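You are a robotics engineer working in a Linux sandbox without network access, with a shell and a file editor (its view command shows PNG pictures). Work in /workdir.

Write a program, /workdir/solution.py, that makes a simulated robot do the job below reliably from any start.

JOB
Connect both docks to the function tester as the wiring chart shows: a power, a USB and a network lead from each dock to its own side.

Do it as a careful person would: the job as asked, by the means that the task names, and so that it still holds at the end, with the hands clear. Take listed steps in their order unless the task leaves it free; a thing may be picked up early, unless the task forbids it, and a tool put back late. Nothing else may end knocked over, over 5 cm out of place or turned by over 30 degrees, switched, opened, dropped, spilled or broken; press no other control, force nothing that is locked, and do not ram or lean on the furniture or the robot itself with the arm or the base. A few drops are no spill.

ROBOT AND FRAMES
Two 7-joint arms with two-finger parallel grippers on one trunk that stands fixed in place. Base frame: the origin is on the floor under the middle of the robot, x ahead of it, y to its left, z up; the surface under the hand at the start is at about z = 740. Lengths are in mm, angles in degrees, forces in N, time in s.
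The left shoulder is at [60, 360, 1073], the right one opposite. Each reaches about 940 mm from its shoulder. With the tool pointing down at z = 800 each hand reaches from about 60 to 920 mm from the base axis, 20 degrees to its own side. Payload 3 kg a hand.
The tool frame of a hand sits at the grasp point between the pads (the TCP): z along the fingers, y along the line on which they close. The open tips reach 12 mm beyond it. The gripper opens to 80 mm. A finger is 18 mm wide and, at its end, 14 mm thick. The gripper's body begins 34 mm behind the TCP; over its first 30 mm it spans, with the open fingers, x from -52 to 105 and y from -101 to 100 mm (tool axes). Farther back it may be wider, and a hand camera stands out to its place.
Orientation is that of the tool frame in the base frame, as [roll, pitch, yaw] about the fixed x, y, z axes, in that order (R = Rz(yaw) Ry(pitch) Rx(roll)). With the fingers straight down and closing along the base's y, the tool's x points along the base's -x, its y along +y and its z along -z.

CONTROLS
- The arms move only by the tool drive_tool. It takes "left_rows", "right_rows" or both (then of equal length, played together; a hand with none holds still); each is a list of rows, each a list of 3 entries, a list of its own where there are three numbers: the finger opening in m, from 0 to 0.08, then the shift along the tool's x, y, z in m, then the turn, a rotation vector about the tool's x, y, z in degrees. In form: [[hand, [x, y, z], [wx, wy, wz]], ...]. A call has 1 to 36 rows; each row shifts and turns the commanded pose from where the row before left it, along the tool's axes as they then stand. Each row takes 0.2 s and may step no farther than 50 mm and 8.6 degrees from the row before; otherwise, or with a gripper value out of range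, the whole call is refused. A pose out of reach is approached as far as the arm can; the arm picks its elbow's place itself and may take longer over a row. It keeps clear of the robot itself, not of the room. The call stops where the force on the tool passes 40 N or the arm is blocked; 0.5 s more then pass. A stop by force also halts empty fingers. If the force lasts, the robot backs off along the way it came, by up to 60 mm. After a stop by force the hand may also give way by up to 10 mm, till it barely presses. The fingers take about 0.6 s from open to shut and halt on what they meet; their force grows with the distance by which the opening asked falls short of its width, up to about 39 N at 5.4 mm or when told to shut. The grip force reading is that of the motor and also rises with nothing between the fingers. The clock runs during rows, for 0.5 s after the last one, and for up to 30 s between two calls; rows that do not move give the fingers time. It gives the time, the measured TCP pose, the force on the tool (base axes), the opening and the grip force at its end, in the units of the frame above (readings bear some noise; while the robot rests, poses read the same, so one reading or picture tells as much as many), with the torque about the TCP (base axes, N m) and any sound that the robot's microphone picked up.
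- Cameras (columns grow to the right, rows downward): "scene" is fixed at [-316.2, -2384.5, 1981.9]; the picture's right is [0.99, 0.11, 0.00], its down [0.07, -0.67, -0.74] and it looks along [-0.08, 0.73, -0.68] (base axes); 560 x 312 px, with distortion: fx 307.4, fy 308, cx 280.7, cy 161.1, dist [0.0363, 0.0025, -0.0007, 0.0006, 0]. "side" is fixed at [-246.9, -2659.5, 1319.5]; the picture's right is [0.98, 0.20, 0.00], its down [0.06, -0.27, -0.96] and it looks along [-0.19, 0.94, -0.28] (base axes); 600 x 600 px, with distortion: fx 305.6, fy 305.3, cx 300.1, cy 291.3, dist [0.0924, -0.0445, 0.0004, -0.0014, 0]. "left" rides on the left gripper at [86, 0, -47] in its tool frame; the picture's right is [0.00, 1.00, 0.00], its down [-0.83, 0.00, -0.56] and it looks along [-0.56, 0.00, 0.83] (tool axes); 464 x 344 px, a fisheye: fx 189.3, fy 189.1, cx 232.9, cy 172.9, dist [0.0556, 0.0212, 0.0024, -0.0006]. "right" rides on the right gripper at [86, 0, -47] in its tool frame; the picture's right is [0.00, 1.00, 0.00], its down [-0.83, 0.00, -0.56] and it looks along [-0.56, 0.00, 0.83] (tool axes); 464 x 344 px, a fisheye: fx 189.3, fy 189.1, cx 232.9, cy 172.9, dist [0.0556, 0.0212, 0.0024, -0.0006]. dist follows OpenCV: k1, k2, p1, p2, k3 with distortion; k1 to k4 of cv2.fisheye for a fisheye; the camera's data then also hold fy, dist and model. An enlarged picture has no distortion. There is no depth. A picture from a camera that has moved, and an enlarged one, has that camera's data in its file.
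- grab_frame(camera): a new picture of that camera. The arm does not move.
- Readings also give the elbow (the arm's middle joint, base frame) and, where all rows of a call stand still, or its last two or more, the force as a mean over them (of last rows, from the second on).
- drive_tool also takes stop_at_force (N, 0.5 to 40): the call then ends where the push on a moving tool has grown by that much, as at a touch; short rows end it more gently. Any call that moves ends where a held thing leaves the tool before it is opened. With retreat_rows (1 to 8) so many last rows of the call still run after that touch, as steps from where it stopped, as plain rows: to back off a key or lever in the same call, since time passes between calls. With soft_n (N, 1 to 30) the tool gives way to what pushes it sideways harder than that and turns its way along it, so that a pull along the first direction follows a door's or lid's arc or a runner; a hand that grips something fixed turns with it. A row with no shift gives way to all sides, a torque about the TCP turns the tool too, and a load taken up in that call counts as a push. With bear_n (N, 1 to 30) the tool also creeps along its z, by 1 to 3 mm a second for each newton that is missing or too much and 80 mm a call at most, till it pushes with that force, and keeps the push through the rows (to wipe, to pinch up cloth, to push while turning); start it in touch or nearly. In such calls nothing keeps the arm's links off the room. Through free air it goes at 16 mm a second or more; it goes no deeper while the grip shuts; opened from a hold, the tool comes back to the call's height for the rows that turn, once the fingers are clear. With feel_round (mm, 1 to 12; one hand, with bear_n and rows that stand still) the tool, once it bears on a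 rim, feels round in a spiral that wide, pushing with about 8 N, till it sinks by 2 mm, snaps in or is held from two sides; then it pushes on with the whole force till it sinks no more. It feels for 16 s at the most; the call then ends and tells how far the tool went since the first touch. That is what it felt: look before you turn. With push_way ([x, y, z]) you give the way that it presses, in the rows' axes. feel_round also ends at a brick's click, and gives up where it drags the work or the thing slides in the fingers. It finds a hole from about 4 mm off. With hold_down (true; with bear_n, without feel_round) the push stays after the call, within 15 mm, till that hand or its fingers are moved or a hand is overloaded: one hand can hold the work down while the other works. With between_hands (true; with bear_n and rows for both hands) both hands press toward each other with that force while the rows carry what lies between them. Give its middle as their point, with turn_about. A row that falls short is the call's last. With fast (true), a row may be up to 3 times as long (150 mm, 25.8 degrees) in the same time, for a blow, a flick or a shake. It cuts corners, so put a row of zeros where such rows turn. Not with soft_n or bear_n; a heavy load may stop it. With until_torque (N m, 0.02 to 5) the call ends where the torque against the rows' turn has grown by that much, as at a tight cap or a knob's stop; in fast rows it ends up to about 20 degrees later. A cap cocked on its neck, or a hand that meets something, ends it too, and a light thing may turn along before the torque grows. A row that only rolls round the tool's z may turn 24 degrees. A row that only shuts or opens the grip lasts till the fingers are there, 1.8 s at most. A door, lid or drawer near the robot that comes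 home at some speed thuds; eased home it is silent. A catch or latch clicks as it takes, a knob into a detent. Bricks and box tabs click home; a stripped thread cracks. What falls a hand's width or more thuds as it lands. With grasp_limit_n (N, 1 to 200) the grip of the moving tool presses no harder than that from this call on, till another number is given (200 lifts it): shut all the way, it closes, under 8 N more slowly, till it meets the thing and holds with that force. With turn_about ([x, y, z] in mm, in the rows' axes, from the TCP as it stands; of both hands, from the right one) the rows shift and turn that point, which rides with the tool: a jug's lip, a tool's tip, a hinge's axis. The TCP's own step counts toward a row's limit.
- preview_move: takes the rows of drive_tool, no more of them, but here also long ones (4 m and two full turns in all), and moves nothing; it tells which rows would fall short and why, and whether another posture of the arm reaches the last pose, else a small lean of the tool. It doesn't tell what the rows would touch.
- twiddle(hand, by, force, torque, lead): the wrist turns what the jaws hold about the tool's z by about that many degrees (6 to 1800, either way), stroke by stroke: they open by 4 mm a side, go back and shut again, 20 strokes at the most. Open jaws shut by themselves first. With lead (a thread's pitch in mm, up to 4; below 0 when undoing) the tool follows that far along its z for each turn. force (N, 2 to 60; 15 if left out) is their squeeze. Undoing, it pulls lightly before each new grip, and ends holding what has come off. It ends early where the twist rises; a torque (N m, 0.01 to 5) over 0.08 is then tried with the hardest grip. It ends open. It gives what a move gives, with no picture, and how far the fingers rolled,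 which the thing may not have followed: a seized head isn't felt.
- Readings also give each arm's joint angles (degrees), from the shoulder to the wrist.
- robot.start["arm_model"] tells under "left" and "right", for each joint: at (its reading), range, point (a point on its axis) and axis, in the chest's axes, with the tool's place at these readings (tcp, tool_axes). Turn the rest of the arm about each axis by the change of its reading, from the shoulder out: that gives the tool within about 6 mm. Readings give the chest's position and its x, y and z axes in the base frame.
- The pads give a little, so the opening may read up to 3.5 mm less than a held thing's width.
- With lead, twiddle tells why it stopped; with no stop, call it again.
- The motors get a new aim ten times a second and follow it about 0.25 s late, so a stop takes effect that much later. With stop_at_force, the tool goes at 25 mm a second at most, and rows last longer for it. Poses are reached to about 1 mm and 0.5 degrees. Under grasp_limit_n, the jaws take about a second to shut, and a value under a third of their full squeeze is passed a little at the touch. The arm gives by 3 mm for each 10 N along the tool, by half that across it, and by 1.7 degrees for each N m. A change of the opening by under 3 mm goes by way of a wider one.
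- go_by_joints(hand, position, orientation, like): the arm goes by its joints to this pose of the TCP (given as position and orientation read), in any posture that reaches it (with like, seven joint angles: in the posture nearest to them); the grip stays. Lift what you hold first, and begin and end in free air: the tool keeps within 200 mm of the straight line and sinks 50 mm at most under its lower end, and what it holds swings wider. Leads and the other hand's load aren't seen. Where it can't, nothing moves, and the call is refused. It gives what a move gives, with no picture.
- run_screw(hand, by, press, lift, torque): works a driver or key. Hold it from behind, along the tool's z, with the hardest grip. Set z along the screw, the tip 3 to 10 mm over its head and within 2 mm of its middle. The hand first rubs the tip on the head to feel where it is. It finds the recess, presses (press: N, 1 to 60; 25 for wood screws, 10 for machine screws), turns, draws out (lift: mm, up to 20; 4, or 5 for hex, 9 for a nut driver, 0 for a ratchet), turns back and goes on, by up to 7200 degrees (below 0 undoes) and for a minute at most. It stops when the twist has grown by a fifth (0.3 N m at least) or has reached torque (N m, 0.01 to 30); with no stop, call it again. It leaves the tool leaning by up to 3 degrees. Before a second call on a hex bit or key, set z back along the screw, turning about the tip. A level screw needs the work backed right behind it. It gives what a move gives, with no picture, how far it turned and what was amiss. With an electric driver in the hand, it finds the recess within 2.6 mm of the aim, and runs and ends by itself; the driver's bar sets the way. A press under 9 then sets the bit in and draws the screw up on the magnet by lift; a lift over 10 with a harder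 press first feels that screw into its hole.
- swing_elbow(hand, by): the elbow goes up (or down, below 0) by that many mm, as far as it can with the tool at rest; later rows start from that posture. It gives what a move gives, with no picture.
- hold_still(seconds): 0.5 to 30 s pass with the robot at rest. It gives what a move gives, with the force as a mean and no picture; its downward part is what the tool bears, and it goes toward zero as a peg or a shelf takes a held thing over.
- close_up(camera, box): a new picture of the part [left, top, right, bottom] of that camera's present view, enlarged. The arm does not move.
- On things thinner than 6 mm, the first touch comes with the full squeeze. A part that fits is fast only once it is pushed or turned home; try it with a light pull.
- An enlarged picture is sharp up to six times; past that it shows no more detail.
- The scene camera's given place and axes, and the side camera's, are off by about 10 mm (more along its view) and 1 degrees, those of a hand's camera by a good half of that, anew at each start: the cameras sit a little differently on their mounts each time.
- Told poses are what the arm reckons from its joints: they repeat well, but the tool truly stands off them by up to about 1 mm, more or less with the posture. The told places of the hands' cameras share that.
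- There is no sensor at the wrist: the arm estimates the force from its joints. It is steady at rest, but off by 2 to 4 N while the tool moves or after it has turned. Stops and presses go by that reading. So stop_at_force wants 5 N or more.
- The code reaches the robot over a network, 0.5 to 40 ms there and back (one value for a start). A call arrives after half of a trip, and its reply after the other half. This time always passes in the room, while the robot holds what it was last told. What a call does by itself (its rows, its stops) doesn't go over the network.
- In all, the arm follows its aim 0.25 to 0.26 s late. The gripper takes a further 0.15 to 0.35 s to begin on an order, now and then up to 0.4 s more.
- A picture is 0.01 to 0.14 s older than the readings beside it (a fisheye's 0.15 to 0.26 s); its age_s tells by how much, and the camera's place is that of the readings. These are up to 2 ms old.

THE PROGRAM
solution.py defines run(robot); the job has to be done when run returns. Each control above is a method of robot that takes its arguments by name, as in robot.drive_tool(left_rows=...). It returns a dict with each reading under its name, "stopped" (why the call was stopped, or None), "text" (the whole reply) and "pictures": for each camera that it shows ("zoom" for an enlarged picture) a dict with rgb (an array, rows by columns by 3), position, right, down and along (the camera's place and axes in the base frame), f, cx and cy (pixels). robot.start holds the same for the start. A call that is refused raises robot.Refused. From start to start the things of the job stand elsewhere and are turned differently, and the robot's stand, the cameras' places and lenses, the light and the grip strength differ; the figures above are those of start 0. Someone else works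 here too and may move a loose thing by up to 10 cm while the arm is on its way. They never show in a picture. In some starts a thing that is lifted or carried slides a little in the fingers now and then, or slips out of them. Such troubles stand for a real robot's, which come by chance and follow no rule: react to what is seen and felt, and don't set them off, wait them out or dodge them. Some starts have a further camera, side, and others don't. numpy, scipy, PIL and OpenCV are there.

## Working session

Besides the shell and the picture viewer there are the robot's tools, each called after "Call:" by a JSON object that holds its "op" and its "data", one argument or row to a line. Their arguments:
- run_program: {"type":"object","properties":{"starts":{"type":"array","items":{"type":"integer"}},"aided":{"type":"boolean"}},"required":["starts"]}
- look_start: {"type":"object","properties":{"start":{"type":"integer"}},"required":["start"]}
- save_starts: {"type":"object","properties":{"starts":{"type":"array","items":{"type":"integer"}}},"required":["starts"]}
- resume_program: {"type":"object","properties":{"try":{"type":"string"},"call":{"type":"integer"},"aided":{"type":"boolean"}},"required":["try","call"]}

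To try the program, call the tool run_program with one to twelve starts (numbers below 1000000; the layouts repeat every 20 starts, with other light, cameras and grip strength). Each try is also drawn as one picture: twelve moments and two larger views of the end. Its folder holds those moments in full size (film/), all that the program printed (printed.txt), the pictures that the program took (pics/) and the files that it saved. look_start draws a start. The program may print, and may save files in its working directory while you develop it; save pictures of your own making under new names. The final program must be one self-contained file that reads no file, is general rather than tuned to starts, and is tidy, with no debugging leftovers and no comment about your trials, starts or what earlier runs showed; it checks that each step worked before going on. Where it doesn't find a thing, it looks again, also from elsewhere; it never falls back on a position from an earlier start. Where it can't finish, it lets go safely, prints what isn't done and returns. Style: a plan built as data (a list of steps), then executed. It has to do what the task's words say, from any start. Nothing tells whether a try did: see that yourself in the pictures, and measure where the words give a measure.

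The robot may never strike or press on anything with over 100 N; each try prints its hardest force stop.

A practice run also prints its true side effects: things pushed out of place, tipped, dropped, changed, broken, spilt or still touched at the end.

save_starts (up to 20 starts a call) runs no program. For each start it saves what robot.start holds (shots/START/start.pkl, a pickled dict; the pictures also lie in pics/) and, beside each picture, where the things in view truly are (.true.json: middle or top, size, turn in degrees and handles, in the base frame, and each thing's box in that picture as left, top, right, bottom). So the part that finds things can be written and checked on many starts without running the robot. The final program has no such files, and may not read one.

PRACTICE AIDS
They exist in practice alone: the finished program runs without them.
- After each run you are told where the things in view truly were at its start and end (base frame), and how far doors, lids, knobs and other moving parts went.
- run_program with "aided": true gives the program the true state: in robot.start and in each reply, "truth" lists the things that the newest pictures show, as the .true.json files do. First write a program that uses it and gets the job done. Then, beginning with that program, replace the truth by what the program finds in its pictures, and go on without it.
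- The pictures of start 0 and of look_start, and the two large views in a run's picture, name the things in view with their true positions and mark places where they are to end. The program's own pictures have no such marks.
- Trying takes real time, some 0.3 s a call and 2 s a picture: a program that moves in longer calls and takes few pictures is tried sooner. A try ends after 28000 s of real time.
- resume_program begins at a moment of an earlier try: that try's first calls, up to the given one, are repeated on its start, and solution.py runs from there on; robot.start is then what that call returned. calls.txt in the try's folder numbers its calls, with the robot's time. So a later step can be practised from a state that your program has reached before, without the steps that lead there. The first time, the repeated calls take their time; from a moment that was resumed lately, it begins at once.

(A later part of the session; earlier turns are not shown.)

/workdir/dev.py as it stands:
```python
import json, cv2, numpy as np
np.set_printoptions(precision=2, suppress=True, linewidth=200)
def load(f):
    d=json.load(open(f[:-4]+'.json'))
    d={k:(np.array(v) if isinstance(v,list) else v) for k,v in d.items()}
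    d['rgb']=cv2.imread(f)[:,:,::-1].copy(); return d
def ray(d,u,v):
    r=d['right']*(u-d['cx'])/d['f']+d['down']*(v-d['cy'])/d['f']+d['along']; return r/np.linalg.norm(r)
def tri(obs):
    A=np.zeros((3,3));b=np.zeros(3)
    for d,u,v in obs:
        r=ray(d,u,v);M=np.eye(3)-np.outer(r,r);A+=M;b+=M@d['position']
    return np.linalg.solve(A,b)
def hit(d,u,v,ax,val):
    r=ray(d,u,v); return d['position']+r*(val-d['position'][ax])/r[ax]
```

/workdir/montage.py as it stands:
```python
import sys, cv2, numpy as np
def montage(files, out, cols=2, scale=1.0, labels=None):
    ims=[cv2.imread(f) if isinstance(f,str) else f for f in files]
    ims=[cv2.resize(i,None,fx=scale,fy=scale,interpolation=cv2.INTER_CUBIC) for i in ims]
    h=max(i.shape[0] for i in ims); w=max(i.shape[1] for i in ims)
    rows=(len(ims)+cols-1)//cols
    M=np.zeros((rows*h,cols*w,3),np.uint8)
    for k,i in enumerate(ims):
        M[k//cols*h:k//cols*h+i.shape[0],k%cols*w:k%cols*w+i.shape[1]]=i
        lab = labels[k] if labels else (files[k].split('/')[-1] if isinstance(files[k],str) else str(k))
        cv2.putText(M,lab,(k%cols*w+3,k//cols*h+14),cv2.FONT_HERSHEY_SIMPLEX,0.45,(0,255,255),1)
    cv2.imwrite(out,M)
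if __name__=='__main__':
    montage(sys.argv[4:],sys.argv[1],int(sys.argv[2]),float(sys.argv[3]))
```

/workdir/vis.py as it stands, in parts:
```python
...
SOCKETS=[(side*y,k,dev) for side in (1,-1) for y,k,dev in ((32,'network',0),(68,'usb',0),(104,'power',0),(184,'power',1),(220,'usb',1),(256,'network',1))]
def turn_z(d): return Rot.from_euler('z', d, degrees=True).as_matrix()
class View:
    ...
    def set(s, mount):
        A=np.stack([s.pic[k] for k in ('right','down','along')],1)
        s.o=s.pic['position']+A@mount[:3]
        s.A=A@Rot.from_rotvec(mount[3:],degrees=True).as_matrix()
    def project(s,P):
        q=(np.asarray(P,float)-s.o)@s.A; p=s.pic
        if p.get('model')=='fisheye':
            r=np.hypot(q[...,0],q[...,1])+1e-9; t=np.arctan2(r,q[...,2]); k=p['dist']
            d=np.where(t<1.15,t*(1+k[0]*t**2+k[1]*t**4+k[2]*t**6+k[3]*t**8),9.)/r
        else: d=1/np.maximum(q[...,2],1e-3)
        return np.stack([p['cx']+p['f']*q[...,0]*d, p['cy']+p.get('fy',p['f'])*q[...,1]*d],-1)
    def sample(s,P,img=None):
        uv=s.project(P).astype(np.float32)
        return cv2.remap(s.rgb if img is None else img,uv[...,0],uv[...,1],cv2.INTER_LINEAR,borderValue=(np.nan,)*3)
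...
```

View /workdir/v/a.png

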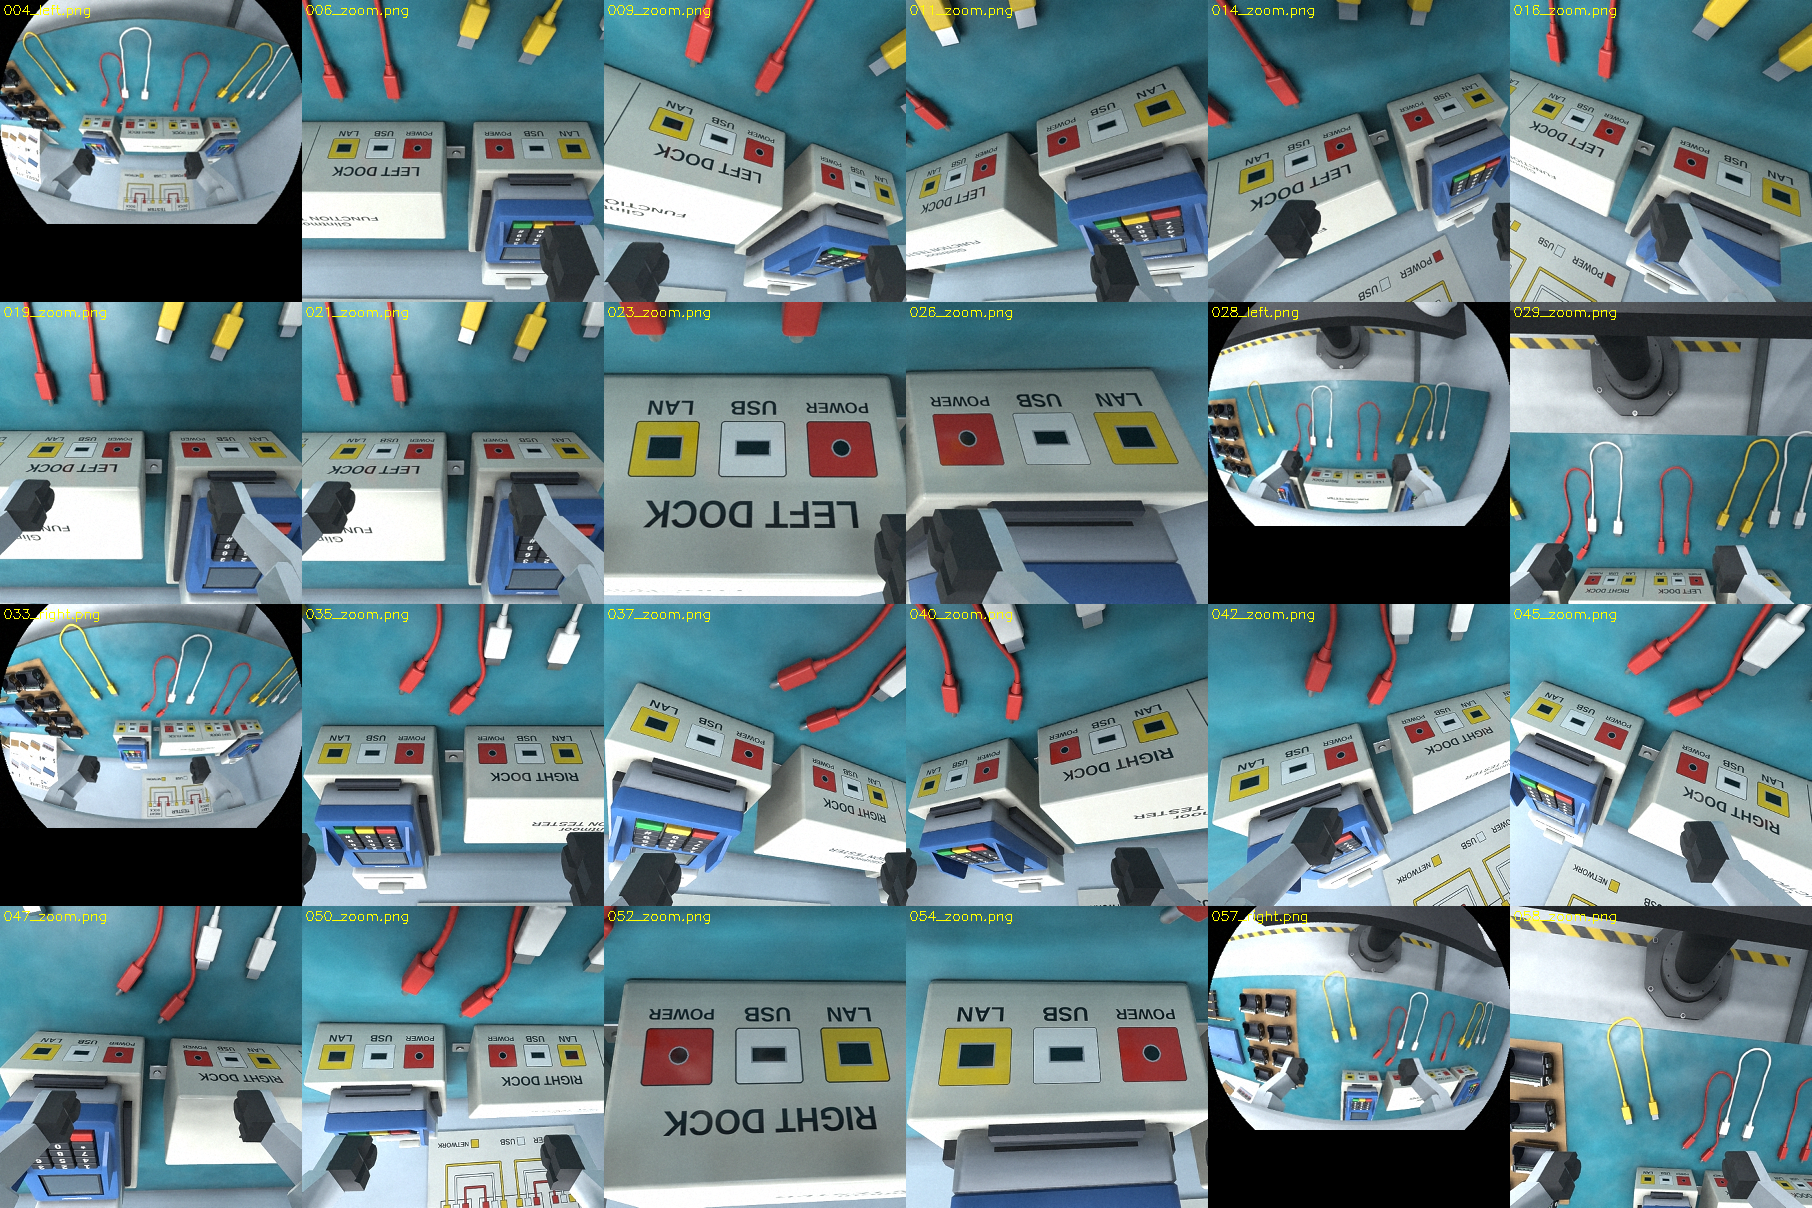

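```bash
cd /workdir; grep '^left' runs/007_start0/printed.txt | sed 's/rot err.*None w//' | cut -c1-260; echo; grep '^left' runs/007_start19/printed.txt | sed -n '8,13p' | cut -c1-400; ls runs/007_start0; python3 - <<'E'
from dev import *
import pickle
d=pickle.load(open('runs/007_start17/data.pkl','rb'))
print(len(d))
from montage import montage
montage([x[2]['rgb'][:,:,::-1].copy() for x in d],'v/a.png',6,0.65)
E
```

```text
left go [400  60 960] -> [399.7  60.2 959.9]  80.0 [15.4, -11.5, 28.1, 152.9, -16.2, 25.2, 57.5] []
left go [428.5 144.  924.4] -> [428.8 144.4 924. ]  80.0 [11.6, -9.4, 19.4, 158.5, -14.9, 18.1, 44.8] []
left go [499.7  98.2 892.7] -> [500.7  98.6 892.6]  80.0 [7.7, 10.2, 24.3, 137.9, -46.1, 30.9, 101.2] []
left go [499.7 189.8 892.7] -> [500.2 189.9 892.8]  80.0 [-33.1, 5.4, 51.6, 155.0, -6.5, 1.9, -5.9] []
left go [495.7 150.2 888.3] -> [496. 150. 888.]  80.0 [8.2, 9.3, 23.9, 139.3, -57.2, 42.8, 74.4] []
left go [495.7 137.8 888.3] -> [495.8 137.4 888.8]  80.0 [-33.0, 16.8, 47.3, 153.0, -36.3, -12.0, 52.2] []
left go [532.  144.  874.4] -> [532.2 143.7 874.1]  80.0 [-35.0, 29.3, 58.7, 128.6, -33.3, 45.2, 47.0] []
left go [491.  144.  861.2] -> [491.7 143.  861.5]  80.0 [-44.7, 26.3, 67.7, 144.8, -111.9, 34.3, 118.1] []
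left go [517.1  74.  827.4] -> [516.9  73.6 827.3]  80.0 [-29.4, 41.1, 59.7, 132.0, -97.8, 40.9, 103.7] []
left go [517.1 224.  827.4] -> [516.6 132.8 828.1] rot err 0.77 F [-1.1  1.  -1.7] stopped in row 4 (left hand): the arm was blocked; the commanded pose is now the measured one w 80.0 [-38.7, 37.3, 60.2, 137.2, -101.4, 35.3, 102.0] ['the left forearm leant on 
left go [ 420  130 1000] -> [515.3 132.2 829.7] rot err 44.81 F [ 0.   0.6 -2.4] stopped in row 2 (left hand): the arm was blocked; the commanded pose is now the measured one w 80.0 [-38.9, 37.0, 60.5, 137.4, -100.5, 35.1, 101.3] ['the left forearm leant on so
left go [ 450  380 1050] -> [514.1 132.3 830.3] rot err 24.82 F [-0.5  0.6 -2.9] stopped in row 2 (left hand): the arm was blocked; the commanded pose is now the measured one w 80.0 [-39.0, 36.8, 60.6, 137.6, -100.3, 35.0, 101.2] ['the left forearm leant on so

left go [544.4 238.5 861.2] -> [585.6 237.2 875.6] rot err 39.9 F [-1.2 -1.4  0.9] stopped in row 1 (left hand): the arm was blocked; the commanded pose is now the measured one w 80.1 [-57.9, 58.9, 77.4, 120.7, -63.3, 68.1, 51.6] ['the left forearm leant on something, up to 42 N', 'stops so far: 1', 'stopped in row 1 (left hand): the arm was blocked; the commanded pose is now the measured one']
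left go [569.3 168.1 827.4] -> [569.6 169.2 827.2] rot err 0.49 F [ 1.2  0.4 -1.8] None w 80.1 [-50.6, 54.2, 68.1, 132.3, -105.8, 47.0, 89.5] ['the left forearm leant on something, up to 13 N', 'stops so far: 1']
left go [571.9 318.  827.4] -> [569.3 220.3 830.1] rot err 1.22 F [-0.2 -1.  -1.2] stopped in row 3 (left hand): the arm was blocked (forearm on something outside); the commanded pose is now the measured one w 80.1 [-56.6, 48.5, 65.9, 135.1, -105.6, 39.1, 85.6] ['the left forearm leant on something, up to 128 N', 'hardest press of base, trunk or arm so far: 115 N', 'stops so far: 2', 'stopped in r
left go [ 420  130 1000] -> [ 419.6  129.6 1000.1] rot err 0.3 F [-0.2 -0.6  2.1] None w 80.1 [-62.4, 49.1, 100.1, 131.6, -33.7, 79.6, 61.3] ['hardest press of base, trunk or arm so far: 115 N', 'stops so far: 2']
left go [ 450  380 1050] -> [ 425.7  178.5 1010. ] rot err 15.71 F [-0.5 -0.5  0.8] stopped in row 3 (left hand): the arm was blocked (forearm on something outside); the commanded pose is now the measured one w 80.1 [-74.9, 48.2, 106.5, 136.4, -35.5, 78.6, 56.3] ['the left forearm leant on something, up to 73 N', 'hardest press of base, trunk or arm so far: 115 N', 'stops so far: 3', 'stopped in r
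calls.txt
data.pkl
film
film.png
pics
printed.txt
solution.py
24
```

View /workdir/v/a.png

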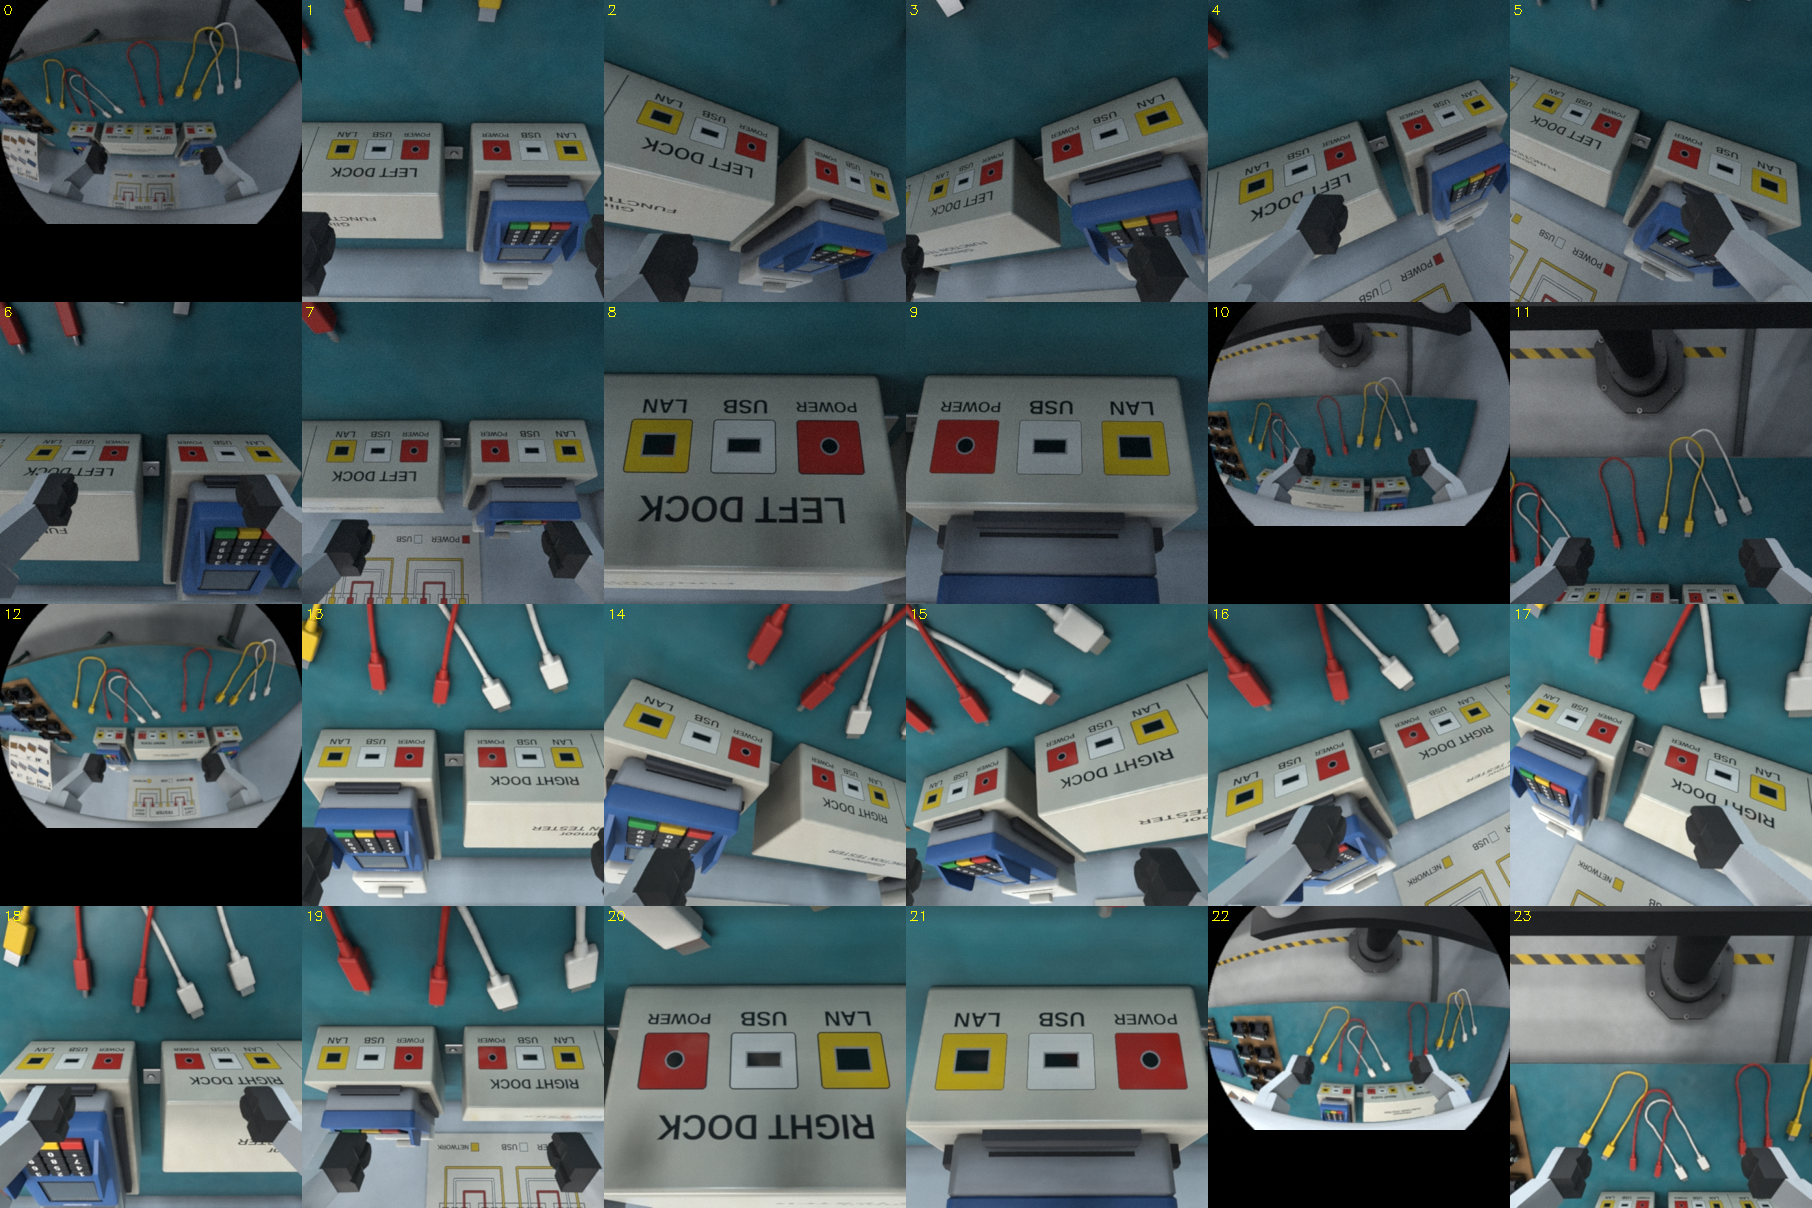

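```bash
cd /workdir; cat > kin.py <<'E'
import numpy as np, pickle
from scipy.spatial.transform import Rotation as Rot
from scipy.optimize import least_squares
class Kin:
    def __init__(s, start, hand):
        m=start['arm_model'][hand]
        s.at=np.array(m['at']); s.rng=np.array(m['range']); s.pt=np.array(m['point'])+start['chest position']; s.ax=np.array(m['axis']); s.ax/=np.linalg.norm(s.ax,axis=1)[:,None]
        s.tcp=np.array(m['tcp'])+start['chest position']; s.T=np.array(m['tool_axes']).T
    def fk(s,q):
        R=np.eye(3); t=np.zeros(3); pts=[]; axs=[]
        for i in range(7):
            pts.append(R@s.pt[i]+t); axs.append(R@s.ax[i])
            Ri=Rot.from_rotvec(s.ax[i]*np.radians(q[i]-s.at[i])).as_matrix()
            t=t+R@(s.pt[i]-Ri@s.pt[i]); R=R@Ri
        return R@s.tcp+t, R@s.T, np.array(pts), np.array(axs)
E
python3 - <<'E'
from dev import *
from kin import *
s=pickle.load(open('shots/0/start.pkl','rb')); K=Kin(s,'left')
for q in ([-38.7, 37.3, 60.2, 137.2, -101.4, 35.3, 102.0],[-29.4, 41.1, 59.7, 132.0, -97.8, 40.9, 103.7],[-44.7, 26.3, 67.7, 144.8, -111.9, 34.3, 118.1],[-57.9, 58.9, 77.4, 120.7, -63.3, 68.1, 51.6],[-56.6, 48.5, 65.9, 135.1, -105.6, 39.1, 85.6],[-74.9, 48.2, 106.5, 136.4, -35.5, 78.6, 56.3],[-4.2, 34.2, 30.6, 131.8, -108.7, 23.5, 118.2],[13.2, -11.1, 6.1, 137.4, 1.5, 53.8, 18.3]):
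    p,R,pts,_=K.fk(q); print(p,'elbow',pts[3],'wrist',pts[4])
# wall
d=pickle.load(open('runs/007_start19/data.pkl','rb'))
z=d[11][2]; 
E
cat > cal.py <<'E'
exec(open('base.py').read()); exec(open('vis.py').read())
import sys
RES=0.25
HOLE={'power':(3.0,3.0),'usb':(6.3,2.6),'network':(6.2,4.4)}
def hole_template(kind,hw=11.5,hh=10):
    y,z=np.meshgrid(np.arange(-hw,hw+.01,RES),np.arange(-hh,hh+.01,RES))
    a,b=HOLE[kind]
    d=np.hypot(y,z)-a if kind=='power' else np.maximum(abs(y)-a,abs(z)-b)
    return np.clip(.5+d/.8,0,1).astype(np.float32)
def find_hole(view,c,yaw,kind,reach):
    T=hole_template(kind)
    y,z=np.meshgrid(np.arange(-11.5-reach,11.5+reach+.01,RES),np.arange(-10-reach,10+reach+.01,RES))
    ey=turn_z(yaw)[:,1]
    P=c+y[...,None]*ey+z[...,None]*[0,0,1]
    im=view.sample(P)[...,0]
    if np.isnan(im).mean()>.3: return None
    im=np.nan_to_num(im,nan=float(np.nanmean(im)))
    s=cv2.matchTemplate(im,T,cv2.TM_CCOEFF_NORMED)
    i,j=np.unravel_index(s.argmax(),s.shape)
    if not(0<i<s.shape[0]-1 and 0<j<s.shape[1]-1) or s[i,j]<.7: return None
    pk=lambda a,b,c:.5*(a-c)/(a-2*b+c)
    return c+((j+pk(*s[i,j-1:j+2]))*RES-reach)*ey+[0,0,(i+pk(*s[i-1:i+2,j]))*RES-reach], s[i,j]
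if __name__=='__main__':
  for f in sys.argv[1:]:
    d=pickle.load(open(f,'rb'))
    for hand,sg in (('left',1),('right',-1)):
        b=[x for x in d if x[0]==hand and x[1]=='first'][0][3]
        views=[View(x[2]) for x in d if x[0]==hand and x[1]=='cal']
        S=[s for s in SOCKETS if s[0]*sg>0]
        pts=np.array([np.array([b[1],b[2],SOCKET_Z])+turn_z(b[3])@[0,s[0],0] for s in S]); m=np.zeros(6)
        for reach in (10,4,2):
            obs=[]
            for vi,v in enumerate(views):
                v.set(m)
                for k,s in enumerate(S):
                    h=find_hole(v,pts[k],b[3],s[1],reach)
                    if h: obs.append((vi,k,v.project(h[0]),h[1]))
            def res(x):
                for v in views: v.set(x[:6])
                P=x[6:].reshape(-1,3)
                return np.concatenate([(views[vi].project(P[k])-uv)*np.linalg.norm(P[k]-views[vi].o)/views[vi].pic['f'] for vi,k,uv,_ in obs]+[x[:3]/50,x[3:6]/5])
            r=least_squares(res,np.r_[m,pts.ravel()],loss='soft_l1',f_scale=.3)
            m=r.x[:6]; pts=r.x[6:].reshape(-1,3)
        e=r.fun[:-6].reshape(-1,2)
        print(f,hand,len(obs),'mount',m,'rms',e.std(),'minscore',min(o[3] for o in obs))
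        print(pts.T); print(np.diff(pts[:,1]))
        print([np.round(e[[o[0]==vi for o in obs]].mean(0),2).tolist() for vi in range(len(views))])
E
python3 cal.py runs/007*/data.pkl
```

```text
[516.87 133.04 828.27] elbow [ 279.56  444.24 1299.51] wrist [ 446.4   220.42 1023.15]
[516.95  73.98 827.  ] elbow [ 303.18  415.3  1283.75] wrist [ 448.29  159.48 1023.35]
[491.8  142.97 861.69] elbow [ 233.06  423.96 1342.41] wrist [ 406.96  220.12 1055.16]
[585.63 237.47 875.36] elbow [ 276.81  554.29 1220.76] wrist [ 549.99  305.92 1086.61]
[568.47 219.91 829.81] elbow [ 265.32  534.75 1257.13] wrist [ 477.38  309.87 1014.71]
[ 425.41  178.81 1009.89] elbow [ 193.57  551.74 1301.02] wrist [ 435.05  252.08 1222.31]
[487.18  90.79 763.07] elbow [ 298.7   335.4  1294.46] wrist [444.71 171.87 968.51]
[ 499.38  204.78 1030.45] elbow [  77.01  346.93 1398.9 ] wrist [ 416.38  232.27 1237.69]
runs/007_start0/data.pkl left 48 mount [ 9.12 -1.44  2.22 -0.26 -0.56  0.02] rms 0.15822891423456173 minscore 0.9138846
[[578.96 578.99 578.92 579.13 579.08 579.07]
 [ 42.88  78.76 114.72 194.47 230.38 266.28]
 [775.74 775.62 775.52 775.02 774.89 774.79]]
[35.88 35.96 79.75 35.91 35.9 ]
[[-0.11, -0.07], [-0.06, 0.04], [-0.03, 0.2], [0.03, 0.04], [0.01, 0.02], [0.03, -0.07], [0.04, -0.23], [-0.2, -0.05], [0.46, 0.13]]
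runs/007_start0/data.pkl right 45 mount [ 0.18 -3.12 -3.19  0.04 -0.01 -0.72] rms 0.20508642020998494 minscore 0.89884084
[[ 580.12  580.11  580.16  580.12  580.2   580.18]
 [ -23.16  -59.25  -95.24 -175.23 -211.24 -247.2 ]
 [ 776.    776.13  776.27  776.51  776.54  776.65]]
[-36.09 -35.99 -79.99 -36.01 -35.97]
[[-0.01, 0.09], [-0.23, 0.06], [-0.04, -0.22], [0.06, 0.01], [0.24, -0.3], [-0.12, -0.05], [0.21, 0.48], [nan, nan], [-0.09, 0.07]]
runs/007_start17/data.pkl left 48 mount [-1.26  4.38  1.91 -0.29 -0.57 -0.09] rms 0.16827814519809406 minscore 0.9147243
[[678.49 678.56 678.58 678.76 678.74 678.79]
 [ 41.99  77.9  113.89 193.84 229.77 265.76]
 [775.52 775.52 775.63 775.61 775.64 775.66]]
[35.91 35.99 79.95 35.93 36.  ]
[[0.06, -0.13], [-0.04, -0.12], [-0.2, 0.27], [0.04, -0.0], [-0.13, 0.18], [0.28, 0.16], [0.07, -0.09], [0.09, -0.22], [-0.16, -0.21]]
runs/007_start17/data.pkl right 48 mount [-2.42  3.14  5.3  -0.01  0.05 -0.06] rms 0.15314921084254088 minscore 0.9023356
[[ 680.27  680.3   680.41  680.43  680.44  680.44]
 [ -20.58  -56.66  -92.65 -172.73 -208.77 -244.72]
 [ 777.09  777.1   777.08  777.11  777.09  777.1 ]]
[-36.08 -35.99 -80.07 -36.04 -35.95]
[[-0.02, -0.11], [0.13, 0.18], [0.08, 0.09], [0.04, -0.0], [-0.07, 0.07], [0.18, 0.02], [-0.34, -0.28], [-0.14, -0.12], [0.01, 0.09]]
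runs/007_start19/data.pkl left 45 mount [ 9.88  0.17 -1.91  0.09  0.2  -1.09] rms 0.34110050983654705 minscore 0.93723816
[[629.27 629.26 629.25 629.06 628.93 628.85]
 [140.81 176.77 212.85 293.02 329.05 365.16]
 [775.18 775.04 774.93 774.53 774.44 774.34]]
[35.96 36.08 80.17 36.04 36.11]
[[-0.11, -0.01], [-0.09, 0.13], [0.04, -0.23], [0.17, 0.24], [0.47, 0.0], [-0.08, -0.03], [-0.56, -1.12], [0.2, -0.18], [-0.71, 0.62]]
runs/007_start19/data.pkl right 48 mount [ 5.7  -1.48  0.76 -0.64  0.29 -0.04] rms 0.2401485913095565 minscore 0.9198885
[[ 629.7   629.63  629.68  629.38  629.42  629.44]
 [  79.33   43.24    7.27  -72.73 -108.73 -144.65]
 [ 776.04  776.09  776.08  776.35  776.31  776.28]]
[-36.09 -35.97 -80.   -36.   -35.92]
[[-0.1, 0.08], [0.07, -0.7], [-0.15, 0.18], [0.22, -0.2], [0.07, 0.11], [0.16, 0.27], [-0.17, 0.01], [-0.15, 0.02], [-0.09, -0.2]]/workdir/cal.py:47: RuntimeWarning: Mean of empty slice.
  print([np.round(e[[o[0]==vi for o in obs]].mean(0),2).tolist() for vi in range(len(views))])
numpy/_core/_methods.py:136: RuntimeWarning: invalid value encountered in divide
  ret = um.true_divide(
```

```bash
cd /workdir; cat > t1.py <<'E'
exec(open('base.py').read()); exec(open('vis.py').read())
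from montage import montage
d=pickle.load(open('runs/007_start17/data.pkl','rb'))
m=np.array([-2.42,3.14,5.3,-0.01,0.05,-0.06])
V=[View(x[2],m) for x in d if x[0]=='right' and x[1]=='cal']
# plane sweep over the dock: height map by photo consistency
X,Y=np.meshgrid(np.arange(670,860,1.),np.arange(-280,-140,1.),indexing='ij')
zs=np.arange(740,900,1.5); cost=[]
use=[0,1,2,5]
for z in zs:
    P=np.stack([X,Y,X*0+z],-1); ims=np.array([V[i].sample(P) for i in use])
    ims=ims/ (np.nanmean(ims,axis=(1,2,3),keepdims=True)*0+100)
    c=np.nan_to_num(np.nanstd(ims,0).sum(-1),nan=1); cost.append(cv2.GaussianBlur(c,(0,0),3))
H=zs[np.argmin(cost,0)]
for x in range(0,150,6): print(X[x,0]-680.3, H[x,20:125:8]-740)
montage([v.pic['rgb'][:,:,::-1].copy() for v in (V[1],V[2],V[5],V[6])],'v/a.png',2,2)
E
python3 t1.py 2>/dev/null
```

```text
-10.299999999999955 [  0.    1.5   3.    3.  154.5 154.5 154.5 153.  153.  153.  153.  151.5 151.5 151.5]
-4.2999999999999545 [  0.    0.    0.    1.5 154.5 154.5 154.5 153.  153.  153.  153.  151.5 151.5 151.5]
1.7000000000000455 [ 84.  111.    4.5 150.  154.5 154.5 154.5 153.  153.  153.  153.  151.5 151.5 151.5]
7.7000000000000455 [106.5 117.   91.5 153.  154.5 154.5 153.  153.  153.  151.5 151.5 151.5 151.5 150. ]
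13.700000000000045 [115.5  97.5 139.5 153.  153.  153.  153.  153.  151.5 151.5 151.5 150.  150.  150. ]
19.700000000000045 [135.   97.5 139.5 153.  153.  153.  153.  151.5 151.5 151.5 150.  150.  150.  148.5]
25.700000000000045 [135.  138.  141.  151.5 151.5 151.5 151.5 151.5 151.5 150.  150.  150.  148.5 148.5]
31.700000000000045 [133.5 136.5 141.  151.5 151.5 151.5 151.5 151.5 150.  150.  150.  148.5 148.5 148.5]
37.700000000000045 [133.5 136.5 142.5 151.5 151.5 151.5 150.  150.  150.  148.5 148.5 148.5 148.5 147. ]
43.700000000000045 [135.  136.5 148.5 150.  150.  150.  150.  150.  148.5 148.5 148.5 147.  147.  147. ]
49.700000000000045 [135.  136.5 150.  150.  150.  150.  150.  148.5 148.5 148.5 147.  147.  147.  145.5]
55.700000000000045 [135.  135.  150.  150.  150.  150.  148.5 148.5 148.5 147.  147.  147.  145.5 145.5]
61.700000000000045 [133.5 135.  148.5 148.5 148.5 148.5 148.5 148.5 147.  147.  147.  145.5 145.5 145.5]
67.70000000000005 [133.5 135.  148.5 148.5 148.5 148.5 147.  147.  147.  147.  145.5 145.5 145.5 144. ]
73.70000000000005 [133.5 133.5 147.  147.  147.  147.  147.  147.  145.5 145.5 145.5 145.5 144.  144. ]
79.70000000000005 [133.5 133.5 147.  147.  147.  147.  145.5 145.5 145.5 145.5 144.  144.  144.  142.5]
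85.70000000000005 [132.  133.5 145.5 145.5 145.5 145.5 145.5 145.5 145.5 144.  144.  144.  142.5 142.5]
91.70000000000005 [132.  133.5 144.  145.5 145.5 145.5 144.  144.  144.  144.  144.  142.5 142.5 142.5]
97.70000000000005 [132.  135.  144.  144.  144.  144.  144.  144.  142.5 142.5 142.5 142.5 142.5 141. ]
103.70000000000005 [130.5 135.  142.5 144.  144.  142.5 142.5 142.5 142.5 142.5 142.5 142.5 141.  141. ]
109.70000000000005 [130.5 135.  142.5 142.5 142.5 142.5 142.5 142.5 141.  141.  141.  141.  141.  141. ]
115.70000000000005 [129.  135.  141.  112.5  96.  141.  141.  141.  141.  141.  141.  139.5 139.5 139.5]
121.70000000000005 [129.  136.5 139.5 111.  141.  141.  141.  141.  139.5 139.5 139.5 139.5 139.5 138. ]
127.70000000000005 [129.  136.5 138.  111.   96.   99.  139.5 139.5 139.5 139.5 139.5 138.  138.  138. ]
133.70000000000005 [127.5 136.5 138.  102.  106.5  99.  139.5   0.  138.  138.  138.  138.  136.5 136.5]
```

View /workdir/v/a.png

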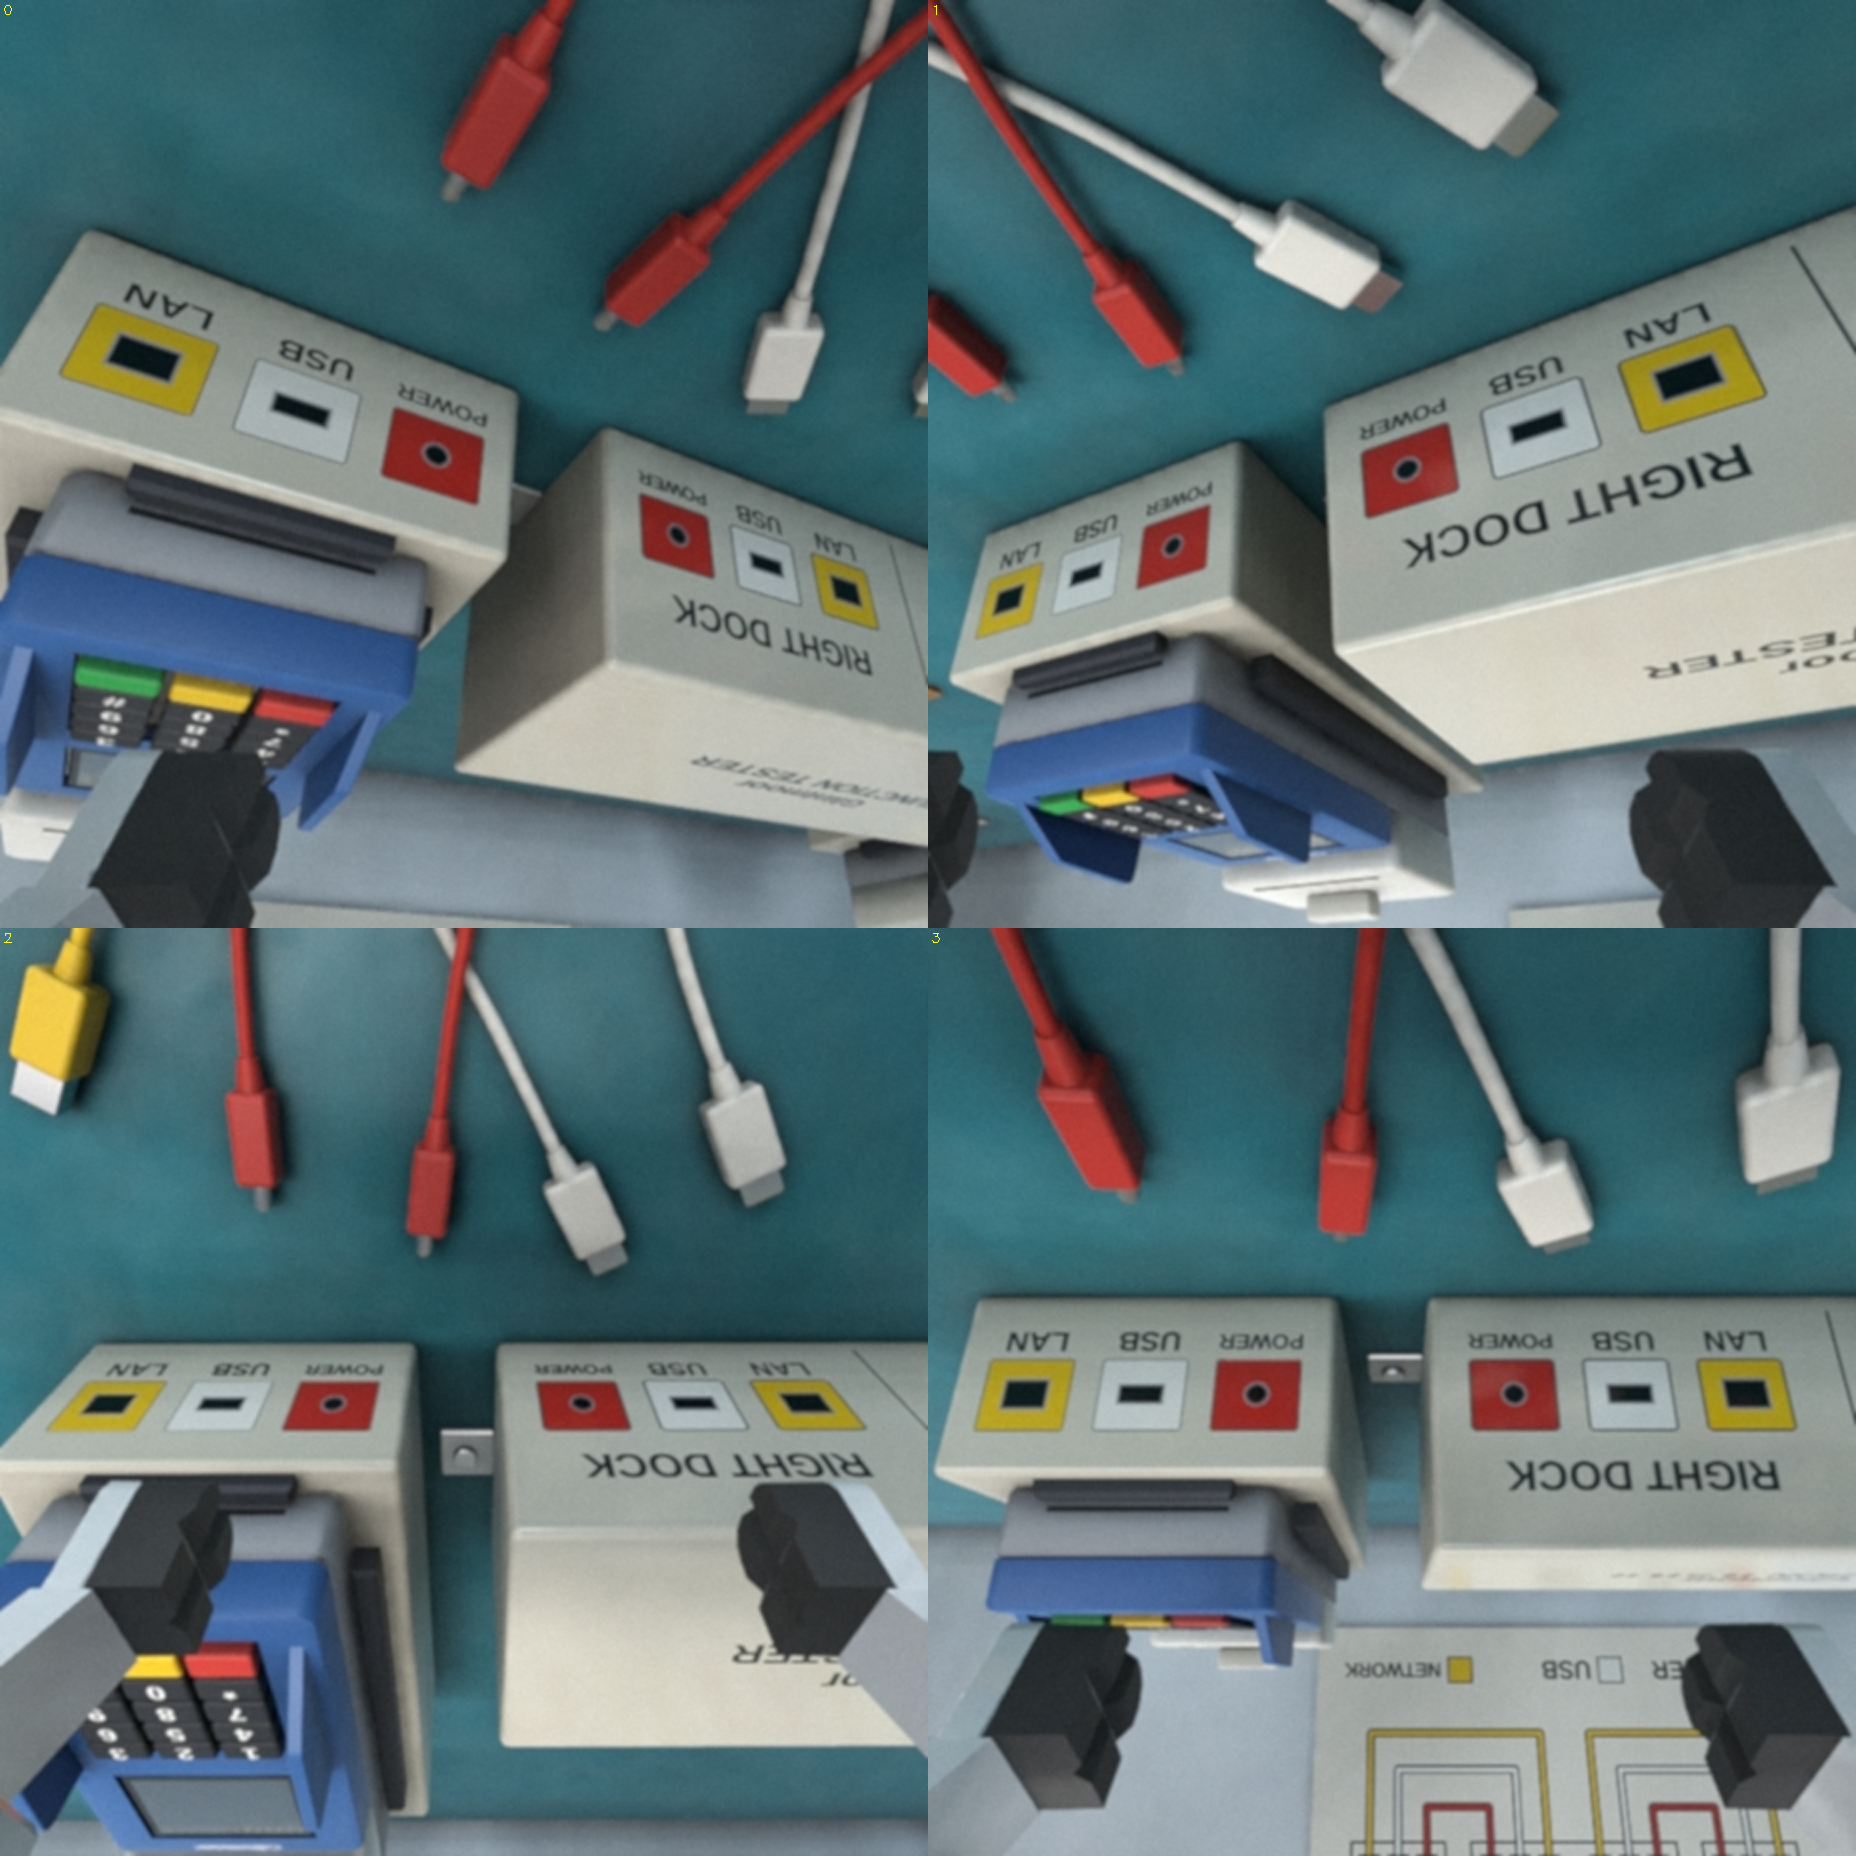

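```bash
cd /workdir; cat > t1.py <<'E'
exec(open('base.py').read()); exec(open('vis.py').read())
d=pickle.load(open('runs/007_start17/data.pkl','rb'))
m=np.array([-2.42,3.14,5.3,-0.01,0.05,-0.06])
V=[View(x[2],m) for x in d if x[0]=='right' and x[1]=='cal']
def tri(obs):
    A=np.zeros((3,3));b=np.zeros(3)
    for x,y in obs:
        v=V[[1,2,5,6][(x>928)+2*(y>928)]]; p=v.pic; u=(x%928+.5)/2-.5; w=(y%928+.5)/2-.5
        r=v.A@[(u-p['cx'])/p['f'],(w-p['cy'])/p['f'],1]; r/=np.linalg.norm(r)
        M=np.eye(3)-np.outer(r,r);A+=M;b+=M@v.o
    return np.linalg.solve(A,b)-[680.3,11.4,741.1]
for n,o in dict(seam=[(420,640),(1203,703),(322,1562),(1272,1558)],bluetop=[(410,697),(1195,757),(1272,1608)],wingbase=[(375,712),(1210,768),(295,1648)],wingrear=[(305,828),(1305,862),(322,1830),(1287,1665)],wingfront=[(1243,838),(362,757)],dockcorner=[(500,552),(1232,602),(395,1465),(1325,1470)],testcorner=[(612,662),(1337,648),(515,1533),(1438,1548)],testrear=[(458,770),(1477,763),(503,1745),(1425,1587)],rail=[(392,560),(1165,650),(295,1495),(1232,1497)],dockrear=[(1480,790),(428,1813)]).items(): print(n,tri(o))
# wall
for hand,m,c in (('left',[-1.26,4.38,1.91,-0.29,-0.57,-0.09],(678.6,9.9)),):
    x=[x for x in d if x[0]==hand and x[1]=='top'][0]
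    v=View(x[2],np.array(m))
    X,Y=np.meshgrid(np.arange(150,1000,1.),np.arange(-500,700,1.),indexing='ij')
    x=[x for x in d if x[0]==hand and x[1]=='first'][0]
    v2=View(x[2],np.array(m))
    im=np.nan_to_num(v.sample(np.stack([X,Y,X*0+740],-1)))[:,:,::-1]*2
    im=np.ascontiguousarray(im)
    for y in range(-400,700,100): cv2.putText(im,str(y),(y+500,20),0,.5,(0,255,255)); cv2.line(im,(y+500,0),(y+500,850),(0,155,155))
    for x in range(200,1000,100): cv2.putText(im,str(x),(0,x-150),0,.5,(0,255,255)); cv2.line(im,(0,x-150),(1200,x-150),(0,155,155))
    cv2.imwrite('v/a.png',im)
E
python3 t1.py 2>/dev/null
```

```text
seam [  12.28 -178.07   84.56]
bluetop [  11.94 -177.94   99.54]
wingbase [  24.98 -183.25   99.32]
wingrear [  82.46 -182.14  115.71]
wingfront [  39.12 -180.71  111.27]
dockcorner [   2.61 -162.12   59.87]
testcorner [   1.51 -128.53   83.39]
testrear [ 109.52 -128.04   84.39]
rail [   7.1  -189.63   67.28]
dockrear [ 218.82 -159.5    64.75]
```

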